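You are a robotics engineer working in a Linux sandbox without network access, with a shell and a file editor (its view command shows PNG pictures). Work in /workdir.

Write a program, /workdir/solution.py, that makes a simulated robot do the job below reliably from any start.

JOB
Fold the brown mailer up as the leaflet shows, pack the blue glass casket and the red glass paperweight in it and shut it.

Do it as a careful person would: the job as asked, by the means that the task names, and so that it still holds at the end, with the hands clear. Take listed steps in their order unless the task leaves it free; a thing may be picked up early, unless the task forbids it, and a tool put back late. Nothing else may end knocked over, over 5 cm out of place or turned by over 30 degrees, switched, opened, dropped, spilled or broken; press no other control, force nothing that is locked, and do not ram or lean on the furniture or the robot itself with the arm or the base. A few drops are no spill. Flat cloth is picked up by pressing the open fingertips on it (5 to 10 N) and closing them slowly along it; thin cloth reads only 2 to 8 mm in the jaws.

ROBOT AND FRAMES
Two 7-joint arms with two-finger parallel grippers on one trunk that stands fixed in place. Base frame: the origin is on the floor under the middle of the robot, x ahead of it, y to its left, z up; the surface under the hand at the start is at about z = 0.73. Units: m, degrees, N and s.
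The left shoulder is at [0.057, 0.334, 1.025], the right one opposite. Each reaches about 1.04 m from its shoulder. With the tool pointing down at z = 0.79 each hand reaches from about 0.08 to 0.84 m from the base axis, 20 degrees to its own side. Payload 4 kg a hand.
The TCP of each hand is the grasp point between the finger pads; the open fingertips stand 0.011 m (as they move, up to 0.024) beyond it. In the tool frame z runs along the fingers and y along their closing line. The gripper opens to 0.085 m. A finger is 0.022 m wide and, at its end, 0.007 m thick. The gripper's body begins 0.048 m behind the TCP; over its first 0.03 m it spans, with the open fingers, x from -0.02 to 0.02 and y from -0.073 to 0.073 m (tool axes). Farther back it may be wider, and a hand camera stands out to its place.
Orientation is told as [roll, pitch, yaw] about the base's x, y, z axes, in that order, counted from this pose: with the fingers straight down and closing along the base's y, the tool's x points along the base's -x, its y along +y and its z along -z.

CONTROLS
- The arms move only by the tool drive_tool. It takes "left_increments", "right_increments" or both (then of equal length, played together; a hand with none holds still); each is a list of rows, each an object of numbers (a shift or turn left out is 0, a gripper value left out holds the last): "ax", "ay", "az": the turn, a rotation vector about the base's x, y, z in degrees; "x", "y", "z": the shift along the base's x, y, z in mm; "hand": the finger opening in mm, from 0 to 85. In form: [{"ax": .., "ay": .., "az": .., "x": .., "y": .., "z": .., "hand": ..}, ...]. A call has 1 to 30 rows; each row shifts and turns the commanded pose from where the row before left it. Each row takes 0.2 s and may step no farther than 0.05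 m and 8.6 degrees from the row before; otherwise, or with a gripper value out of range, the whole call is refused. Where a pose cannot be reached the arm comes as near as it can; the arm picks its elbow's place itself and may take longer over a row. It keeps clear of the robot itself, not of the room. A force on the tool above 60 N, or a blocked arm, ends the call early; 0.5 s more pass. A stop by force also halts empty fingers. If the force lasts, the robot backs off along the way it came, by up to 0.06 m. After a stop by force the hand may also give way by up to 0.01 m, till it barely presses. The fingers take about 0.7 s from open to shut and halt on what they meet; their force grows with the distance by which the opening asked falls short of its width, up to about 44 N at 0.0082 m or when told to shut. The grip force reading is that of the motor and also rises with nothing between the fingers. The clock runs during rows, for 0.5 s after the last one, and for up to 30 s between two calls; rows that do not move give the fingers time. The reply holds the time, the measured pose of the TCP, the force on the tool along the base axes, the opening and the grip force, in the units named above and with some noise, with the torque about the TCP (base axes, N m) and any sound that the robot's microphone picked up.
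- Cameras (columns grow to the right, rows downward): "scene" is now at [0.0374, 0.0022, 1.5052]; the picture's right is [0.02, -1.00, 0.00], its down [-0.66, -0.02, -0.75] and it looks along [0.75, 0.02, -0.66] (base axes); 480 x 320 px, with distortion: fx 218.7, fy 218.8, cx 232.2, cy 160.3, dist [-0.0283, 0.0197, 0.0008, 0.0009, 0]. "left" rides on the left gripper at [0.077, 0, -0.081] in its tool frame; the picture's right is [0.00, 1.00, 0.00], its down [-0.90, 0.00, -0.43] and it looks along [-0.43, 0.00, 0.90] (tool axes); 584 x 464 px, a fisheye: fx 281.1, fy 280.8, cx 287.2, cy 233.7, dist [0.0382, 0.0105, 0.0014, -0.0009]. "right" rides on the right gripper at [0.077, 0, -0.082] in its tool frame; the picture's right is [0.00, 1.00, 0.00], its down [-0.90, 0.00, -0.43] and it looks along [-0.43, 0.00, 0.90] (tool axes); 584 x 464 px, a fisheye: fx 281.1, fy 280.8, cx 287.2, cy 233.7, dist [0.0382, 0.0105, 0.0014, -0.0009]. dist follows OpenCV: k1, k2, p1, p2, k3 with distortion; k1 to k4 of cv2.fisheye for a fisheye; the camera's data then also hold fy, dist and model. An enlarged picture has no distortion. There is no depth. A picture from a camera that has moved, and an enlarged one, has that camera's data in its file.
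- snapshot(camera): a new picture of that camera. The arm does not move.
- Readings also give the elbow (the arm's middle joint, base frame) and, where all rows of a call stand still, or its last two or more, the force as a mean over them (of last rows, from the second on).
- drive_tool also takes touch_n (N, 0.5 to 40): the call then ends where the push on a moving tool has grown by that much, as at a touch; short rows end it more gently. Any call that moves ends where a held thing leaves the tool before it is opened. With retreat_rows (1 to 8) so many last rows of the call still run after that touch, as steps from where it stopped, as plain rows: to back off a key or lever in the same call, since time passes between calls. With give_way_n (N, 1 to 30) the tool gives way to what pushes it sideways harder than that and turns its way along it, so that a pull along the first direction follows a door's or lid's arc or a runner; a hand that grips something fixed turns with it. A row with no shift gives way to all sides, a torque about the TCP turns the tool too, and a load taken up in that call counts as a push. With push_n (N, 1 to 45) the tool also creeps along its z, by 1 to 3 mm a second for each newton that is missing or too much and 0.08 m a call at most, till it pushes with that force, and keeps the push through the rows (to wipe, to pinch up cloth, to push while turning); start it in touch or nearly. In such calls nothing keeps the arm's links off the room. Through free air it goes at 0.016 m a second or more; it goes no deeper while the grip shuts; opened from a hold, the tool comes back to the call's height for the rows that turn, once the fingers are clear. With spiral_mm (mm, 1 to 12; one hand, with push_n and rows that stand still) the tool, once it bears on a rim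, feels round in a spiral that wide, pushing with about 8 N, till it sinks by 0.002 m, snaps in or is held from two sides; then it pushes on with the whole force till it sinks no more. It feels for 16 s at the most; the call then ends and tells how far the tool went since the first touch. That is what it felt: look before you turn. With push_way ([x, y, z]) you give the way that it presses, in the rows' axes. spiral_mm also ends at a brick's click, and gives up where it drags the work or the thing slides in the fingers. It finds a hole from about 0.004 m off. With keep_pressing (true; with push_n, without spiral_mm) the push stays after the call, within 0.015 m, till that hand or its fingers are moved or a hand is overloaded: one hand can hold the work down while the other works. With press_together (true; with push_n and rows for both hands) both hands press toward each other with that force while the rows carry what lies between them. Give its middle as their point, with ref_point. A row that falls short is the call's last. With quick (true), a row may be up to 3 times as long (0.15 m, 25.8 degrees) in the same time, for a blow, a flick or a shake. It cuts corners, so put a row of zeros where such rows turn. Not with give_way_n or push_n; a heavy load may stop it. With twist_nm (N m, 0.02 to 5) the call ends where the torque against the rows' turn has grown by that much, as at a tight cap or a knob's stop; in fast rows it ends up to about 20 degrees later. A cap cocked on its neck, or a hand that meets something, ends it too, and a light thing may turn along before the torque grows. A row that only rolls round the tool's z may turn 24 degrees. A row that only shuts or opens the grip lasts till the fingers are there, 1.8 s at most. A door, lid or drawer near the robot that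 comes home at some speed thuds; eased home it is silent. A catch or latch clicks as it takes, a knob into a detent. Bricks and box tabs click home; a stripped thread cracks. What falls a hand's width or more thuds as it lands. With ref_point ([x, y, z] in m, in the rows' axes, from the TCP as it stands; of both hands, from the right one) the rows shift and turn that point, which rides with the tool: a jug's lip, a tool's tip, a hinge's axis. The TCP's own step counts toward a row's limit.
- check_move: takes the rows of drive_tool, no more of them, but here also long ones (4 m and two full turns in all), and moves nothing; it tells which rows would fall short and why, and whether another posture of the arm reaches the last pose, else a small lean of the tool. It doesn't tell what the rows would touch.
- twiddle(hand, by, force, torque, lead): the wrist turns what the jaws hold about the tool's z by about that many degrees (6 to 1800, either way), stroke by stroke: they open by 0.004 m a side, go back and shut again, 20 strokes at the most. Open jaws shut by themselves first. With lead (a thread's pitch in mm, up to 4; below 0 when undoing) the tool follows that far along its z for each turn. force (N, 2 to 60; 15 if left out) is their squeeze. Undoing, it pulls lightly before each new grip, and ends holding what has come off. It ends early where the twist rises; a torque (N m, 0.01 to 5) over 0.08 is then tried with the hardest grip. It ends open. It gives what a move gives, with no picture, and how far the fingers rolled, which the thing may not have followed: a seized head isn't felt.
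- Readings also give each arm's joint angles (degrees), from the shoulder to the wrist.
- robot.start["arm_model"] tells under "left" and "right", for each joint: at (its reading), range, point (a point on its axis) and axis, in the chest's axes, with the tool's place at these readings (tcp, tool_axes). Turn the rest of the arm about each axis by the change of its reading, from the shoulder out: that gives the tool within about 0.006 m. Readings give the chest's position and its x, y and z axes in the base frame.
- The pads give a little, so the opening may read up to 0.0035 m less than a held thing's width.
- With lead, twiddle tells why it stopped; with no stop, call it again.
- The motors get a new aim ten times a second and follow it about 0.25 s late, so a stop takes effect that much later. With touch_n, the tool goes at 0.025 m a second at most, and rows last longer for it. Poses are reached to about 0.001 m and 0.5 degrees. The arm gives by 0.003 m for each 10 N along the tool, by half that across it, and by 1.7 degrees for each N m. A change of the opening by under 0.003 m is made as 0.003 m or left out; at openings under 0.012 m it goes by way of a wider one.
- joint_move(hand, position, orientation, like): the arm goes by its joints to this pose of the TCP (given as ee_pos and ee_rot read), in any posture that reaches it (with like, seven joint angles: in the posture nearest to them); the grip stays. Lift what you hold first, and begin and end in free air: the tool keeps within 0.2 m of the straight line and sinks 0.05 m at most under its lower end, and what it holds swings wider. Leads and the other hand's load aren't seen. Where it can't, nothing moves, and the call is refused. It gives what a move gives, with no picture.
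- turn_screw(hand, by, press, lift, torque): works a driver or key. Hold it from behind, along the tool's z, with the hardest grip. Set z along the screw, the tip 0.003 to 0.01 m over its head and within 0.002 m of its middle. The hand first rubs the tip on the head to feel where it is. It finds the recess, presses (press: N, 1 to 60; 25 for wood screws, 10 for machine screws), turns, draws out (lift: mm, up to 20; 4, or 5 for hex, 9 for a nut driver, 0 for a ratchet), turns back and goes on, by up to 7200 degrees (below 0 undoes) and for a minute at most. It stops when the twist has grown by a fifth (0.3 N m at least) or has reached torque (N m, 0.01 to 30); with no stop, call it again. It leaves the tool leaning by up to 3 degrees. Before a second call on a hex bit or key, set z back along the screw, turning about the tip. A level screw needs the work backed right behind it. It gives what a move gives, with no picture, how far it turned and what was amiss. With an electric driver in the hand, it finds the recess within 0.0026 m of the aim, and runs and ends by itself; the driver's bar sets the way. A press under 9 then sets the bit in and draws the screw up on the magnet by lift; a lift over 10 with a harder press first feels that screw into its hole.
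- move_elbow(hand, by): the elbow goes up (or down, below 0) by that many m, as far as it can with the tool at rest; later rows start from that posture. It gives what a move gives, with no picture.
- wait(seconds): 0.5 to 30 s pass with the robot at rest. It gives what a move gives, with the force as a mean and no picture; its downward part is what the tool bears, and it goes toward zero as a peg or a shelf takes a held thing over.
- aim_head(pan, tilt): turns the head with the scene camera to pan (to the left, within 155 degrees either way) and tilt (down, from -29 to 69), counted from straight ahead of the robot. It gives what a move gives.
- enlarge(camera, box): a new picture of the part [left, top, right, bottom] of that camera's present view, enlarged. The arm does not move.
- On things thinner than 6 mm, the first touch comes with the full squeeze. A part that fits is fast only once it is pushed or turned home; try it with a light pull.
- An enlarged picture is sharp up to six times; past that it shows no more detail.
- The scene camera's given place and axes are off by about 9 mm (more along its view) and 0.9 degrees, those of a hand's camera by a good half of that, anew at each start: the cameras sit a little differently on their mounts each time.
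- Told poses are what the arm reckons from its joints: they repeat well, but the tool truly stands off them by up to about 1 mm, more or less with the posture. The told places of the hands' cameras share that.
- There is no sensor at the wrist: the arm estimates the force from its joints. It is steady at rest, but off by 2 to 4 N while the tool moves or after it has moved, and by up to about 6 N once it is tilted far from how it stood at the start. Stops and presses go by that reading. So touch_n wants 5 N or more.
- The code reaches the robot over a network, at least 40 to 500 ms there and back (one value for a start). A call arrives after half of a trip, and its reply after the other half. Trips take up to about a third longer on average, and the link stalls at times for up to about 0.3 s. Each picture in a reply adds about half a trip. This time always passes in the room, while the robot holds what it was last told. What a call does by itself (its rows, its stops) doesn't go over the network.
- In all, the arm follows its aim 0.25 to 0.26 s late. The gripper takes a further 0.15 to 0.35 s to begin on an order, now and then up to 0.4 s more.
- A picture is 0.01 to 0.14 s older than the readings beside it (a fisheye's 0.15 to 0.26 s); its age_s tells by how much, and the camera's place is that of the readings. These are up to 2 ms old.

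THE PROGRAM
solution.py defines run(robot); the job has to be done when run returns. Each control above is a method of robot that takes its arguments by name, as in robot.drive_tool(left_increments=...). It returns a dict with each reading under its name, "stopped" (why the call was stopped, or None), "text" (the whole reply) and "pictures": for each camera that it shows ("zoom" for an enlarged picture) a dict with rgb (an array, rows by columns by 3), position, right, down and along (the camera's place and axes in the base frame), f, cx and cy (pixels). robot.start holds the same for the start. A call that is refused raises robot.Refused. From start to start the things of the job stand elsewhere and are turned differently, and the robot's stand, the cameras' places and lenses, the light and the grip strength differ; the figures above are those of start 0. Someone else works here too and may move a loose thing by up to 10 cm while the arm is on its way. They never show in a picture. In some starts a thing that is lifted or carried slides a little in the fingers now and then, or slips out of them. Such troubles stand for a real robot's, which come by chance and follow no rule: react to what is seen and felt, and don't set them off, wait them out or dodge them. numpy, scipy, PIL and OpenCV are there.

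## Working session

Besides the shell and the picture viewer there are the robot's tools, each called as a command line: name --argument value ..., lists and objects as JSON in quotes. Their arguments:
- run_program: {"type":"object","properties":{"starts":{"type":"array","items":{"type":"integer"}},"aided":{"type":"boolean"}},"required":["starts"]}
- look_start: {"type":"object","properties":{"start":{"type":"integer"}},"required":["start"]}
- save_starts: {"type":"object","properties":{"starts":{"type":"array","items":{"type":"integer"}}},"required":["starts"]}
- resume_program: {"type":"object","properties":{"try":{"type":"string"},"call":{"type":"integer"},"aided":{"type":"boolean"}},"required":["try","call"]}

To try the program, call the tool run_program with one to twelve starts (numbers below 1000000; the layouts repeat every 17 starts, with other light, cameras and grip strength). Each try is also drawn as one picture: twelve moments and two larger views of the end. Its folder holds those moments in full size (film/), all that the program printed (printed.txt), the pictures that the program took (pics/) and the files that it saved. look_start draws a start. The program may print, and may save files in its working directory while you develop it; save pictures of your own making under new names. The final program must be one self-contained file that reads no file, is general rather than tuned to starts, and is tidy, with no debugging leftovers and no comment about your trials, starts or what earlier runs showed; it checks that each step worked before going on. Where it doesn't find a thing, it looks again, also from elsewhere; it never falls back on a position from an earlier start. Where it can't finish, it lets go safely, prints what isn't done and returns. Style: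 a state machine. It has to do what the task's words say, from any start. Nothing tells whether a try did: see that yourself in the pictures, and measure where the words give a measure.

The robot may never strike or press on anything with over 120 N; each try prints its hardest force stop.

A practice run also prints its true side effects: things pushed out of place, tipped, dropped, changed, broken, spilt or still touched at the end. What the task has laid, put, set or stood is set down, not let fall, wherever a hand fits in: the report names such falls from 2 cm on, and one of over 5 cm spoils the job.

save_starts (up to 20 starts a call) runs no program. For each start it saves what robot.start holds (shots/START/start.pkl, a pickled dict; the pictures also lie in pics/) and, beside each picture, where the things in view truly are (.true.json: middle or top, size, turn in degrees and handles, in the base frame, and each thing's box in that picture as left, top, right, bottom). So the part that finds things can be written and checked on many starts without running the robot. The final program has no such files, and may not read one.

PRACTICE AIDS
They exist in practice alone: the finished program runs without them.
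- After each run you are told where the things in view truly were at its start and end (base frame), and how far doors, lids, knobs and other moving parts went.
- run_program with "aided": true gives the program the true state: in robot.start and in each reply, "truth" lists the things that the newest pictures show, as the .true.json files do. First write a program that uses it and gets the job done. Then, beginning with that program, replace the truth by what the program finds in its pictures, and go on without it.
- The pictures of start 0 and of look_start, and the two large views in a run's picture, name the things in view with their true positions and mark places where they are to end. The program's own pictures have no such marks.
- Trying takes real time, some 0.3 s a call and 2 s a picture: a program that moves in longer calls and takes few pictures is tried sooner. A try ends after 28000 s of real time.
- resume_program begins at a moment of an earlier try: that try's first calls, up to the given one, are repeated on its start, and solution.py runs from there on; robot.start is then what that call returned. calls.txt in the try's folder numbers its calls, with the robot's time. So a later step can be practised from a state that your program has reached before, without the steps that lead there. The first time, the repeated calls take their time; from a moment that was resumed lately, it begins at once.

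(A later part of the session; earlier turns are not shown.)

```bash
cd /workdir; ls; echo ------; cat dev/lib.py; echo -----; cat dev/ops.py; echo ----; cat dev/e12.py; cat dev/mk.sh
```

```text
__pycache__
dev
pics
runs
shots
solution.py
start0
tmp
------
import numpy as np, cv2, pickle
from scipy.spatial.transform import Rotation as Rot
np.set_printoptions(precision=1,suppress=True,linewidth=200)
R0=np.diag([-1.,1,-1])
def rpy(a): return Rot.from_euler('xyz',a,degrees=True).as_matrix()@R0
def torpy(R): return Rot.from_matrix(R@R0).as_euler('xyz',degrees=True)
def rot(axis,deg):
    a=np.array(axis,float); return Rot.from_rotvec(a/np.linalg.norm(a)*np.radians(deg)).as_matrix()
def unit(v): v=np.array(v,float); return v/np.linalg.norm(v)
def axes(z,x):
    z=unit(z); x=np.array(x,float); x=unit(x-z*(x@z)); return np.c_[x,np.cross(z,x),z]
def ext(w): # fingertip beyond TCP (mm) at opening w (mm)
    return 11+ (np.sqrt(57.1**2-(w/2-5.5)**2)-np.sqrt(57.1**2-37.0**2))
LOG=open('log.txt','w')
def say(*a,**k): print(*a,file=LOG,flush=True,**k)
def ARMS():
    st=pickle.load(open('/workdir/shots/5/start.pkl','rb')); return {h:Arm(st,h) for h in('left','right')}
class Bot:
    def __init__(s,robot):
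        s.r=robot; s.arm={h:Arm(robot.start,h) for h in('left','right')} if 'arm_model' in robot.start else ARMS(); s.last=robot.start; s.cmd={}; s.w={}; s.T={}; s.n=0
        for h in('left','right'): s.sync(h); s.w[h]=s.last[h+'_gripper_width']*1000
        s.note(robot.start)
    def note(s,r):
        if 'left_ee_pos' in r: s.last=r
        s.fresh={}
        for t in r.get('truth') or []: s.T[t['name'].replace('brown mailer ','')]=t; s.fresh[t['name'].replace('brown mailer ','')]=t
        return r
    def meas(s,h): return np.array(s.last[h+'_ee_pos'])*1000, rpy(s.last[h+'_ee_rot'])
    def sync(s,h): s.cmd[h]=s.meas(h)
    def frame(s):
        m=s.T['brown mailer']; s.M=rot([0,0,1],m['yaw']); s.O=np.array(m['centre'])*1000; s.O[2]=730
    def W(s,p): return s.O+s.M@np.array(p,float)
    def tcp(s,tip,R,w):
        R=s.M@R; return s.W(tip)-R[:,2]*ext(w),R,w
    def tip(s,h):
        p,R=s.meas(h); return s.M.T@(p+R[:,2]*ext(s.last[h+'_gripper_width']*1000)-s.O)
    def force(s,h): return s.M.T@np.array(s.last[h+'_ft_force'])
    def go(s,left=None,right=None,step=20,turn=7,tag='',**kw):
        """left/right: list of (tip, R, w) in mailer frame; equal length if both"""
        paths={h:[s.tcp(*q) for q in p] for h,p in(('left',left),('right',right)) if p}
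        n=max(len(p) for p in paths.values()); rows={h:[] for h in paths}
        for i in range(n):
            d={}
            for h,p in paths.items():
                q=p[min(i,len(p)-1)]; d[h]=(q[0]-s.cmd[h][0],Rot.from_matrix(q[1]@s.cmd[h][1].T).as_rotvec(degrees=True),s.w[h],q[2]); s.cmd[h]=q[:2]; s.w[h]=q[2]
            k=int(max(1,*[np.ceil(max(np.linalg.norm(a)/step,np.linalg.norm(b)/turn)) for a,b,_,_ in d.values()]))
            for h,(a,b,w0,w1) in d.items():
                for j in range(k):
                    row=dict(zip(('x','y','z','ax','ay','az'),map(float,np.r_[a,b]/k)))
                    if abs(w1-w0)>.5: row['hand']=float(np.clip(w1,0,85))
                    rows[h].append(row)
        N=len(next(iter(rows.values())))
        for i in range(0,N,30):
            r=s.note(s.r.drive_tool(**{h+'_increments':v[i:i+30] for h,v in rows.items()},**kw))
            if r['stopped'] or 'out of reach' in r['text']:
                for h in rows: s.sync(h)
                if 'out of reach' in r['text']: s.log(tag,list(rows)); say(s.last['left_joint angles'],s.last['right_joint angles']); raise SystemError('reach')
                if r['stopped'] and 'touch_n' not in kw: s.log(tag,list(rows)); raise SystemError('stop')
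                break
        s.log(tag,list(rows)); return r
    def route(s,h,goal,n=8):
        '''poses (mailer frame) from the present one to goal, spinning the way joint 7 allows'''
        p0,R0_=s.cmd[h]; p1,R1,w=s.tcp(*goal); ax=np.cross(R0_[:,2],R1[:,2]); sw=ax/(np.linalg.norm(ax)+1e-9)*np.arccos(np.clip(R0_[:,2]@R1[:,2],-1,1))
        D=(Rot.from_rotvec(sw).as_matrix()@R0_).T@R1; tw=np.degrees(np.arctan2(D[1,0],D[0,0]))
        mk=lambda tw:[(p0+(p1-p0)*t,Rot.from_rotvec(sw*t).as_matrix()@R0_@rot([0,0,1],tw*t)) for t in np.arange(1,n+1)/n]
        q=s.last[h+'_joint angles']
        for p,R in mk(tw): q,ok=s.arm[h].ik(q,p,R,spin=True)
        if abs(q[6])>180: tw-=360*np.sign(q[6])
        return [(s.M.T@(p+R[:,2]*ext(w)-s.O),s.M.T@R,w) for p,R in mk(tw)]
    def fly(s,**goals):
        s.go(**{h:s.route(h,g) for h,g in goals.items()},step=45,turn=8.4)
    def press(s,h,n=12,rows=5):
        r=s.note(s.r.drive_tool(**{h+'_increments':[{'x':0}]*rows},push_n=n,push_way=[0,0,-1],keep_pressing=True)); s.sync(h); s.log('press',[h])
    def jm(s,h,tip,R,w=None,like=None):
        p,Rw,_=s.tcp(tip,R,s.w[h] if w is None else w)
        kw={} if like is None else {'like':list(like)}
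        r=s.note(s.r.joint_move(hand=h,position=list(p/1000),orientation=list(torpy(Rw)),**kw)); s.cmd[h]=(p,Rw); s.log('jm',[h]); say('   ',s.last[h+'_joint angles']); return r
    def log(s,tag,hs):
        o='%-10s t=%.0f'%(tag,s.last['time_s'])
        for h in('left','right'):
            if h not in hs:
                if np.linalg.norm(s.force(h))>8: o+=' | %s F%s'%(h[0],s.force(h))
                continue
            e=s.meas(h)[0]-s.cmd[h][0]
            o+=' | %s tip%s F%s'%(h[0],s.tip(h),s.force(h))+(' ERR%s'%(s.M.T@e) if np.linalg.norm(e)>4 else '')
        if s.last['stopped']: o+=' STOP '+str(s.last['stopped'])[8:200]
        extra=[l for l in s.last['text'].split('\n') if not l.startswith(('time_s','left_','right_','chest','head','left joints','right joints','stopped in','stops so far'))]
        if not tag and not extra and not s.last['stopped']: return
        say(o,*extra,end='')
        s.angles()
    def angles(s):
        sh=lambda n:''.join(w[0] for w in n.split()) if ' ' in n else n
        m=s.fresh.get('brown mailer')
        if s.fresh: say('      ',' '.join('%s=%.0f'%(sh(n),t['now']) for n,t in sorted(s.fresh.items()) if 'now' in t and abs(t['now'])>.4), '' if m is None else 'M%s %.0f %s'%(s.M.T@(np.array(m['centre'])*1000-s.O),m['yaw'],m['tilt']))
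    def pix(s,p,P):
        d=P/1000-p['position']; return p['f']*(d@p['right'])/(d@p['along'])+p['cx'],p['f']*(d@p['down'])/(d@p['along'])+p['cy']
    def shot(s,name,at=(0,0,30),half=45):
        if not hasattr(s,'scene'): s.scene=s.note(s.r.snapshot(camera='scene'))['pictures']['scene']
        x,y=s.pix(s.scene,s.W(at)); x=np.clip(x,half*1.5,480-half*1.5); y=np.clip(y,half,320-half)
        r=s.note(s.r.enlarge(camera='scene',box=[int(x-half*1.5),int(y-half),int(x+half*1.5),int(y+half)]))
        s.n+=1; cv2.imwrite('s%02d_%s.png'%(s.n,name),r['pictures']['zoom']['rgb'][:,:,::-1]); s.angles()
    def snap(s,cam,name):
        r=s.note(s.r.snapshot(camera=cam)); s.n+=1; p=r['pictures'][cam]
        cv2.imwrite('s%02d_%s.png'%(s.n,name),p['rgb'][:,:,::-1]); s.angles(); return p
    def pry(s,h,way,n=6,ups=(0,0,0,0,0,1,1,1,2,2,2,3,3,3)):
        r=s.note(s.r.drive_tool(**{h+'_increments':[{'z':u} for u in ups]},push_n=n,push_way=list(s.M@np.array(way,float)))); s.sync(h); s.log('pry',[h])
def cs(a): return np.cos(np.radians(a)),np.sin(np.radians(a))
def hold(b,h,at,R,n=25,w=0,z=14):
    P=lambda z:([at[0],at[1],z],R,w)
    b.go(**{h:[P(z)]},step=30)
    b.go(**{h:[P(-3)]},step=2,touch_n=7)
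    z=b.tip(h)[2]; f0=b.force(h)[2]; d=n/6
    for i in range(3):
        b.go(**{h:[P(z-d)]*2},step=2,tag='hold%.1f'%d)
        f=b.force(h)[2]
        if abs(f-n)<4: break
        d*=np.clip(n/max(f,1),.5,1.8)
SH={'left':np.array([57,334,1025.]),'right':np.array([57,-334,1025.])}
HOME={'left':([420,420,1000],[-13,20,0,90,0,70,0]),'right':([420,-320,1000],[-3,20,0,90,0,70,0])}
def home(b,h):
    p,like=HOME[h]; R=axes([0,0,-1],[1,0,0])
    r=b.note(b.r.joint_move(hand=h,position=list(np.array(p)/1000),orientation=list(torpy(R)),like=like)); b.cmd[h]=(np.array(p,float),R); b.log('home',[h]); say('   ',b.last[h+'_joint angles'])
def lean(h,tip,lim=690):
    d=SH[h]-tip; d[2]=0; d=unit(d)
    for a in range(0,60,2):
        c,s=cs(a); z=-(d*s+np.array([0,0,c]))
        if np.linalg.norm(tip-z*333-SH[h])<lim: break
    return z
-----
HAND={1:'right',-1:'left'}; SIDE={'right':1,'left':-1}
DOWN=[0,0,-1]
def tilted(az,lean,cam):
    """hand whose wrist lies toward azimuth az (deg from +u), leaning by lean; camera toward cam"""
    c,s=cs(lean); ca,sa=cs(az); return axes([-s*ca,-s*sa,-c],cam)
def low(R): return 11*abs(R[2,0])+7*abs(R[2,1])
def park(b,*hs,z=260):
    """straight up, then aside"""
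    up={};to={}
    for h in hs:
        t=b.tip(h); R=b.M.T@b.cmd[h][1]
        up[h]=[([t[0],t[1],max(z,t[2])],R,b.w[h])]
        p=np.array([430,b.O[1]-SIDE[h]*290,730+z]); to[h]=[(b.M.T@(p-b.O),b.M.T@axes(DOWN,[1,0,0]),b.w[h])]
    b.go(**up,step=45); b.fly(**{h:to[h][0] for h in hs})
def hold(b,h,at,R,n=28,z=200,brace=(0,0)):
    P=lambda z:([at[0],at[1],z+low(R)],R,0)
    b.fly(**{h:P(z)}); b.go(**{h:[P(30),P(6)]},step=45)
    b.note(b.r.drive_tool(**{h+'_increments':[{'x':0}]*8},push_n=n,push_way=DOWN,keep_pressing=True)); b.sync(h); b.log('hold',[h])
    d=b.M@np.r_[(b.force(h)[:2]-brace)/1.3,0]/3
    b.note(b.r.drive_tool(**{h+'_increments':[{'x':d[0],'y':d[1]}]*3+[{'x':0}]*3},push_n=n,push_way=DOWN,keep_pressing=True)); b.sync(h); b.log('brace',[h]); b.frame()
def unhold(b,h):
    t=b.tip(h); R=b.M.T@b.meas(h)[1]; b.sync(h)
    b.go(**{h:[(t+[0,0,20],R,0)]},step=10)
class Flap:
    """finger poses for a flap of length r whose hinge is at point o (on the table), lying out along unit vector d"""
    def __init__(s,o,d,r,cam): s.o=np.r_[o,0.]; s.d=np.r_[d,0.]; s.r=r; s.cam=cam
    def nose(s,out,z,lean=0):
        """leading bottom corner of the finger at (out, z); lean>0: hand leans over the flap"""
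        c,sn=cs(lean); R=axes(s.d*sn+[0,0,-c],s.d*s.cam)
        return s.o+s.d*(out+11*c)+[0,0,z+11*sn],R,0
    def at(s,a,bite,lap=0,lean=0):
        c,sn=cs(a)
        if a<=90: return s.nose(s.r*c+1.5*sn-bite*c**.5,-.5+s.r*sn-lap,lean)
        return s.nose((s.r-lap)*c+1.5*sn,1.5+(s.r-lap)*sn-1.5*c,lean)
def dwell(b,t=7): b.note(b.r.wait(seconds=t)); b.log('dwell',[])
def front_wall(b,over=141):
    b.frame(); F=Flap((-28,-56.5),(0,-1),68,-1)
    hold(b,'right',(5,32),tilted(20,22,[-.3,1,0]),n=24,brace=(0,4))
    b.fly(left=F.nose(78,200,10)); b.go(left=[F.nose(78,20,10),F.nose(78,-1,10)],step=40,turn=8.4,tag='down')
    b.go(left=[F.nose(67,-1,10)]+[F.at(a,9,0,10) for a in (0,2,5,9,14,20,27,35)],step=8,tag='pry')
    b.go(left=[F.nose(76,38,10),F.nose(76,0)],step=15,tag='again')
    if b.T['front wall']['now']<4 and not MOCK(b): raise SystemError('pry')
    b.go(left=[F.nose(66,0)]+[F.at(a,6,10) for a in (9,14,20,27,35,45)],step=8,tag='45')
    b.go(left=[F.at(55,5,10),F.at(65,5,11),F.at(77,5,13),F.at(90,0,16)],step=8,tag='90')
    b.go(left=[F.at(a,0,16) for a in (105,120,over)],step=8,tag='over'); dwell(b)
    b.go(left=[F.at(a,0,16) for a in (120,105,90,75)]+[F.nose(35,90)],step=12,tag='off')
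    unhold(b,'right'); park(b,'left','right')
def MOCK(b): return 'solve' in dir(type(b.r))
def carry(b,h,to,yaw,u=0,flip=1):
    """pinch the front wall and bring the mailer to a pose"""
    b.frame(); a=90; c,s=cs(a)
    R=axes([0,c,-s],[flip,0,0]); P=lambda r,w:([u,-56.5-r*c,1.5+r*s],R,w)
    b.fly(**{h:P(200,40)}); b.go(**{h:[P(90,40),P(30,40)]},step=40,turn=8.4)
    b.go(**{h:[P(30,0)]*4},tag='pinch')
    M0,O0=b.M,b.O; y0=b.T['brown mailer']['yaw']; path=[]
    for t in np.linspace(0,1,7)[1:]:
        Q=rot([0,0,1],(yaw-y0)*t); d=M0.T@np.r_[np.array(to)-O0[:2],0]*t; p=P(30,0); path.append((Q@p[0]+d,Q@R,0))
    b.go(**{h:path},step=15,turn=4,tag='carry')
    b.M=rot([0,0,1],yaw); b.O=np.r_[to,730.]
    if 'solve' in dir(type(b.r)): b.r.set_pose(b.O,yaw)
    b.go(**{h:[P(30,40)]*3+[P(100,40)]},step=30,tag='let go'); b.frame(); park(b,h)
def back_wall1(b):
    b.frame(); F=Flap((-77,190),(-1,0),58,-1)
    hold(b,'right',(10,0),tilted(-20,25,[.3,1,0]),n=26,brace=(-4,0))
    def up(a,bite,r=133.5):
        c,s=cs(a); p,R,w=F.nose(58-bite,-.7+r*s-7*s,8); return p+[0,r*(c-1),0],R,w
    b.fly(left=F.nose(68,130,8)); b.go(left=[F.nose(68,20,8),up(0,-10)],step=40,tag='down')
    b.go(left=[up(0,1)]+[up(a,5) for a in (0,1,2.5,5,8,12,17,23,30,38)],step=10,tag='pry'); dwell(b,3)
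    b.go(left=[up(25,4),up(15,2),up(15,-25)],step=20,tag='off')
    R=tilted(180,50,[0,0,1])
    def under(a,u=-120,r=133.5):
        c,s=cs(a); off=np.interp(a,[0,90],[14,9]); return [u,56.5+r*c+off*s,max(10,r*s-off*c-12)],R,0
    b.go(left=[under(10,-160),under(10)],step=15,turn=8,tag='under')
    for a in (35,55,75,95): b.go(left=[under(a-13),under(a-6),under(a)],step=15,tag='to%d'%a)
    dwell(b,5)
    b.go(left=[under(a) for a in (80,65,50,40)]+[under(40,-170)],step=25,tag='off')
    unhold(b,'right'); park(b,'left','right')
def back_wall2(b,over=139):
    b.frame(); F=Flap((30,56.5),(0,1),238.5,1)
    hold(b,'right',(138,-15),tilted(0,30,[1,0,0]),n=24,brace=(0,-2))
    at=lambda a:F.at(a,0,np.interp(a,[50,90,105,120,135],[22,25,50,110,130]))
    b.fly(left=F.nose(175,290)); b.go(left=[at(47)],step=30,tag='down')
    for a in (70,90,105,120,over): b.go(left=[at(a-12),at(a-6),at(a)],step=15,tag='to%d'%a)
    dwell(b)
    b.go(left=[at(a) for a in (130,120,112,105,90,75,68)]+[F.nose(100,300)],step=25,tag='off')
    unhold(b,'right'); park(b,'left','right',z=300)
    b.shot('back',(0,50,80),60)
----
def run(robot):
    b=Bot(robot); b.frame()
    for h in SH: home(b,h)
    front_wall(b)
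    back_wall1(b); back_wall2(b)
#!/bin/bash
cd /workdir/dev; cat kin.py lib.py $(for a in "$@"; do echo $a.py; done) > /workdir/solution.py; python3 -m py_compile /workdir/solution.py
python3 /workdir/dev/mock.py 2>&1 | tail -8
```

```bash
cd /workdir; cat dev/kin.py; echo -----; cat dev/mock.py; echo ----; cat dev/show.py; ls runs; ls runs/026_start5; cat runs/026_start5/calls.txt
```

```text
import numpy as np
from scipy.spatial.transform import Rotation as Rot
class Arm:
    """Kinematics of one arm in the base frame (mm, degrees)."""
    def __init__(s,start,h):
        m=start['arm_model'][h]; C=np.array(start['chest axes']).T; o=np.array(start['chest position'])
        s.at=np.array(m['at']); s.lo,s.hi=np.array(m['range']).T
        s.pt=(np.array(m['point'])@C.T+o)*1000; s.ax=np.array(m['axis'])@C.T; s.ax/=np.linalg.norm(s.ax,axis=1)[:,None]
        s.tcp=(C@m['tcp']+o)*1000; s.R=Rot.from_matrix(C@np.array(m['tool_axes']).T).as_matrix()
    def fk(s,q):
        T=Rot.from_rotvec(s.ax*(np.array(q)-s.at)[:,None],degrees=True).as_matrix()
        A=np.eye(3); t=np.zeros(3); P=[];X=[]
        for Ti,p,a in zip(T,s.pt,s.ax):
            P.append(A@p+t); X.append(A@a); t=t+A@(p-Ti@p); A=A@Ti
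        return A@s.tcp+t,A@s.R,np.array(P),np.array(X)
    def ik(s,q,p,R,spin=False):
        q=np.array(q,float); lo,hi=s.lo+2,s.hi-2
        if spin: lo[6],hi[6]=-720,720
        for i in range(60):
            p1,R1,P,X=s.fk(q); e=np.r_[(p-p1)/300,Rot.from_matrix(R@R1.T).as_rotvec()]
            if np.linalg.norm(e)<2e-3 and i: return q,True
            J=np.r_[np.cross(X,p1-P).T/300,X.T]; Ji=J.T@np.linalg.inv(J@J.T+1e-3*np.eye(6))
            g=np.zeros(7); g[2]=-q[2]*.02
            for j in (1,4,5): g[j]-=np.sign(q[j])*max(0,abs(q[j])-hi[j]+12)*.5
            d=np.degrees(Ji@e)+(np.eye(7)-Ji@J)@g; q=np.clip(q+d*min(1,15/(abs(d).max()+1e-9)),lo,hi)
        return q,False
-----
import pickle,json,sys,os,runpy,numpy as np,copy
from scipy.spatial.transform import Rotation as Rot
sys.path.insert(0,'/workdir/dev'); from kin import Arm
R0=np.diag([-1.,1,-1])
class Robot:
    class Refused(Exception): pass
    def __init__(s,i):
        s.start=pickle.load(open(f'/workdir/shots/{i}/start.pkl','rb'))
        T={}
        for j,c in ((i,'scene'),(i,'left'),(i,'right')):
            for t in json.load(open(f'/workdir/shots/{j}/pics/000_{c}.true.json'))['things']: T[t['name']]=t
        s.start['truth']=list(T.values()); s.st=copy.deepcopy(s.start); s.calls=0; s.arm={h:Arm(s.start,h) for h in('left','right')}
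    def rep(s): s.calls+=1; return copy.deepcopy(s.st)
    def drive_tool(s,left_increments=None,right_increments=None,**k):
        if left_increments and right_increments: assert len(left_increments)==len(right_increments)
        for h,rows in(('left',left_increments),('right',right_increments)):
            if rows is None: continue
            assert 1<=len(rows)<=30; json.dumps(rows)
            for r in rows:
                d=np.array([r.get(a,0) for a in 'xyz']); w=np.array([r.get('a'+a,0) for a in 'xyz'])
                assert np.linalg.norm(d)<=50 and np.linalg.norm(w)<=8.6 and 0<=r.get('hand',0)<=85
                s.st[h+'_ee_pos']=list(s.st[h+'_ee_pos']+d/1000)
                s.st[h+'_ee_rot']=list((Rot.from_rotvec(w,degrees=True)*Rot.from_euler('xyz',s.st[h+'_ee_rot'],degrees=True)).as_euler('xyz',degrees=True))
                s.solve(h,s.st[h+'_joint angles'])
                if 'hand' in r: s.st[h+'_gripper_width']=r['hand']/1000
        s.st['time_s']+=.2*len(left_increments or right_increments)+.7
        return s.rep()
    def joint_move(s,hand,position,orientation,like=None):
        s.st[hand+'_ee_pos']=position; s.st[hand+'_ee_rot']=orientation; s.solve(hand,like or s.st[hand+'_joint angles']); return s.rep()
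    def solve(s,h,q):
        q,ok=s.arm[h].ik(q,np.array(s.st[h+'_ee_pos'])*1000,Rot.from_euler('xyz',s.st[h+'_ee_rot'],degrees=True).as_matrix()@R0); s.st[h+'_joint angles']=list(q.round(1))
        if not ok and getattr(s,'bad',0)!=s.calls:
            import traceback; s.bad=s.calls; print('UNREACH',h,np.round(s.st[h+'_ee_pos'],3),q.round(),[(f.name,f.lineno) for f in traceback.extract_stack() if 'solution' in f.filename][:3])
    def set_pose(s,O,yaw):
        for t in s.st['truth']:
            if t['name']=='brown mailer': t['centre']=list(O/1000); t['yaw']=yaw
    def enlarge(s,camera,box):
        r=s.rep(); r['pictures']['zoom']=r['pictures'][camera]; return r
    def __getattr__(s,n):
        if n in('snapshot','wait','aim_head','check_move','move_elbow'): return lambda **k:s.rep()
        raise AttributeError(n)
os.makedirs('/tmp/mock',exist_ok=True); os.chdir('/tmp/mock')
r=Robot(int(os.environ.get('S',5))); runpy.run_path('/workdir/solution.py')['run'](r); print('mock ok',r.calls,'calls',round(r.st['time_s']),'s')
----
import sys,glob,cv2,numpy as np,os
d=sorted(glob.glob('/workdir/runs/*'))[-1] if len(sys.argv)<2 or sys.argv[1]=='-' else glob.glob('/workdir/runs/%s*'%sys.argv[1])[0]
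print(d); print(open(d+'/log.txt').read()[-14000:])
fs=sorted(glob.glob(d+'/s[0-9]*.png'))
if fs:
    ims=[]
    for f in fs:
        im=cv2.imread(f); s=min(400/im.shape[1],280/im.shape[0]); im=cv2.resize(im,None,fx=s,fy=s,interpolation=cv2.INTER_AREA)
        o=np.zeros((280,400,3),np.uint8); o[:im.shape[0],:im.shape[1]]=im; cv2.putText(o,os.path.basename(f)[:-4],(4,16),0,.55,(0,255,255),2); ims.append(o)
    c=4 if len(ims)>6 else 3
    ims+=[ims[0]*0]*(-len(ims)%c)
    cv2.imwrite('/workdir/tmp/m.png',np.vstack([np.hstack(ims[i:i+c]) for i in range(0,len(ims),c)]))
002_start5
003_start5
004_start5
005_start5
006_start5
007_start5
008_start5
009_start5
010_start5
011_start5
012_start5
013_start5
014_start5
015_start5
016_start5
017_start5
018_start13
018_start19
018_start5
019_start5
020_start5
021_start5
022_start5
023_start5
024_start5
025_start5
026_start5
calls.txt
film
film.png
log.txt
pics
printed.txt
s01_back.png
solution.py
1 9.3 s joint_move
2 17.4 s joint_move
3 21.4 s drive_tool
4 23.2 s drive_tool
5 25.5 s drive_tool
6 27.4 s drive_tool
7 30.6 s drive_tool
8 32.5 s drive_tool
9 35.8 s drive_tool
10 37.6 s drive_tool
11 40.5 s drive_tool
12 42.8 s drive_tool
13 45.0 s drive_tool
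14 52.7 s wait
15 55.9 s drive_tool
16 57.0 s drive_tool
17 59.0 s drive_tool
18 62.1 s drive_tool
19 65.2 s drive_tool
20 67.0 s drive_tool
21 69.3 s drive_tool
22 71.2 s drive_tool
23 76.0 s drive_tool
24 77.5 s drive_tool
25 81.5 s drive_tool
26 85.2 s wait
27 87.2 s drive_tool
28 90.3 s drive_tool
29 92.2 s drive_tool
30 93.9 s drive_tool
31 96.4 s drive_tool
32 98.3 s drive_tool
33 104.0 s wait
34 106.6 s drive_tool
35 107.7 s drive_tool
36 110.5 s drive_tool
37 114.5 s drive_tool
38 119.2 s drive_tool
39 121.0 s drive_tool
40 123.3 s drive_tool
41 125.3 s drive_tool
42 132.6 s drive_tool
43 134.5 s drive_tool
44 136.9 s drive_tool
45 139.9 s drive_tool
46 141.6 s drive_tool
47 143.7 s drive_tool
48 145.3 s drive_tool
49 153.1 s wait
50 157.6 s drive_tool
51 158.8 s drive_tool
52 160.9 s drive_tool
53 164.8 s drive_tool
54 165.1 s snapshot
55 165.4 s enlarge
```

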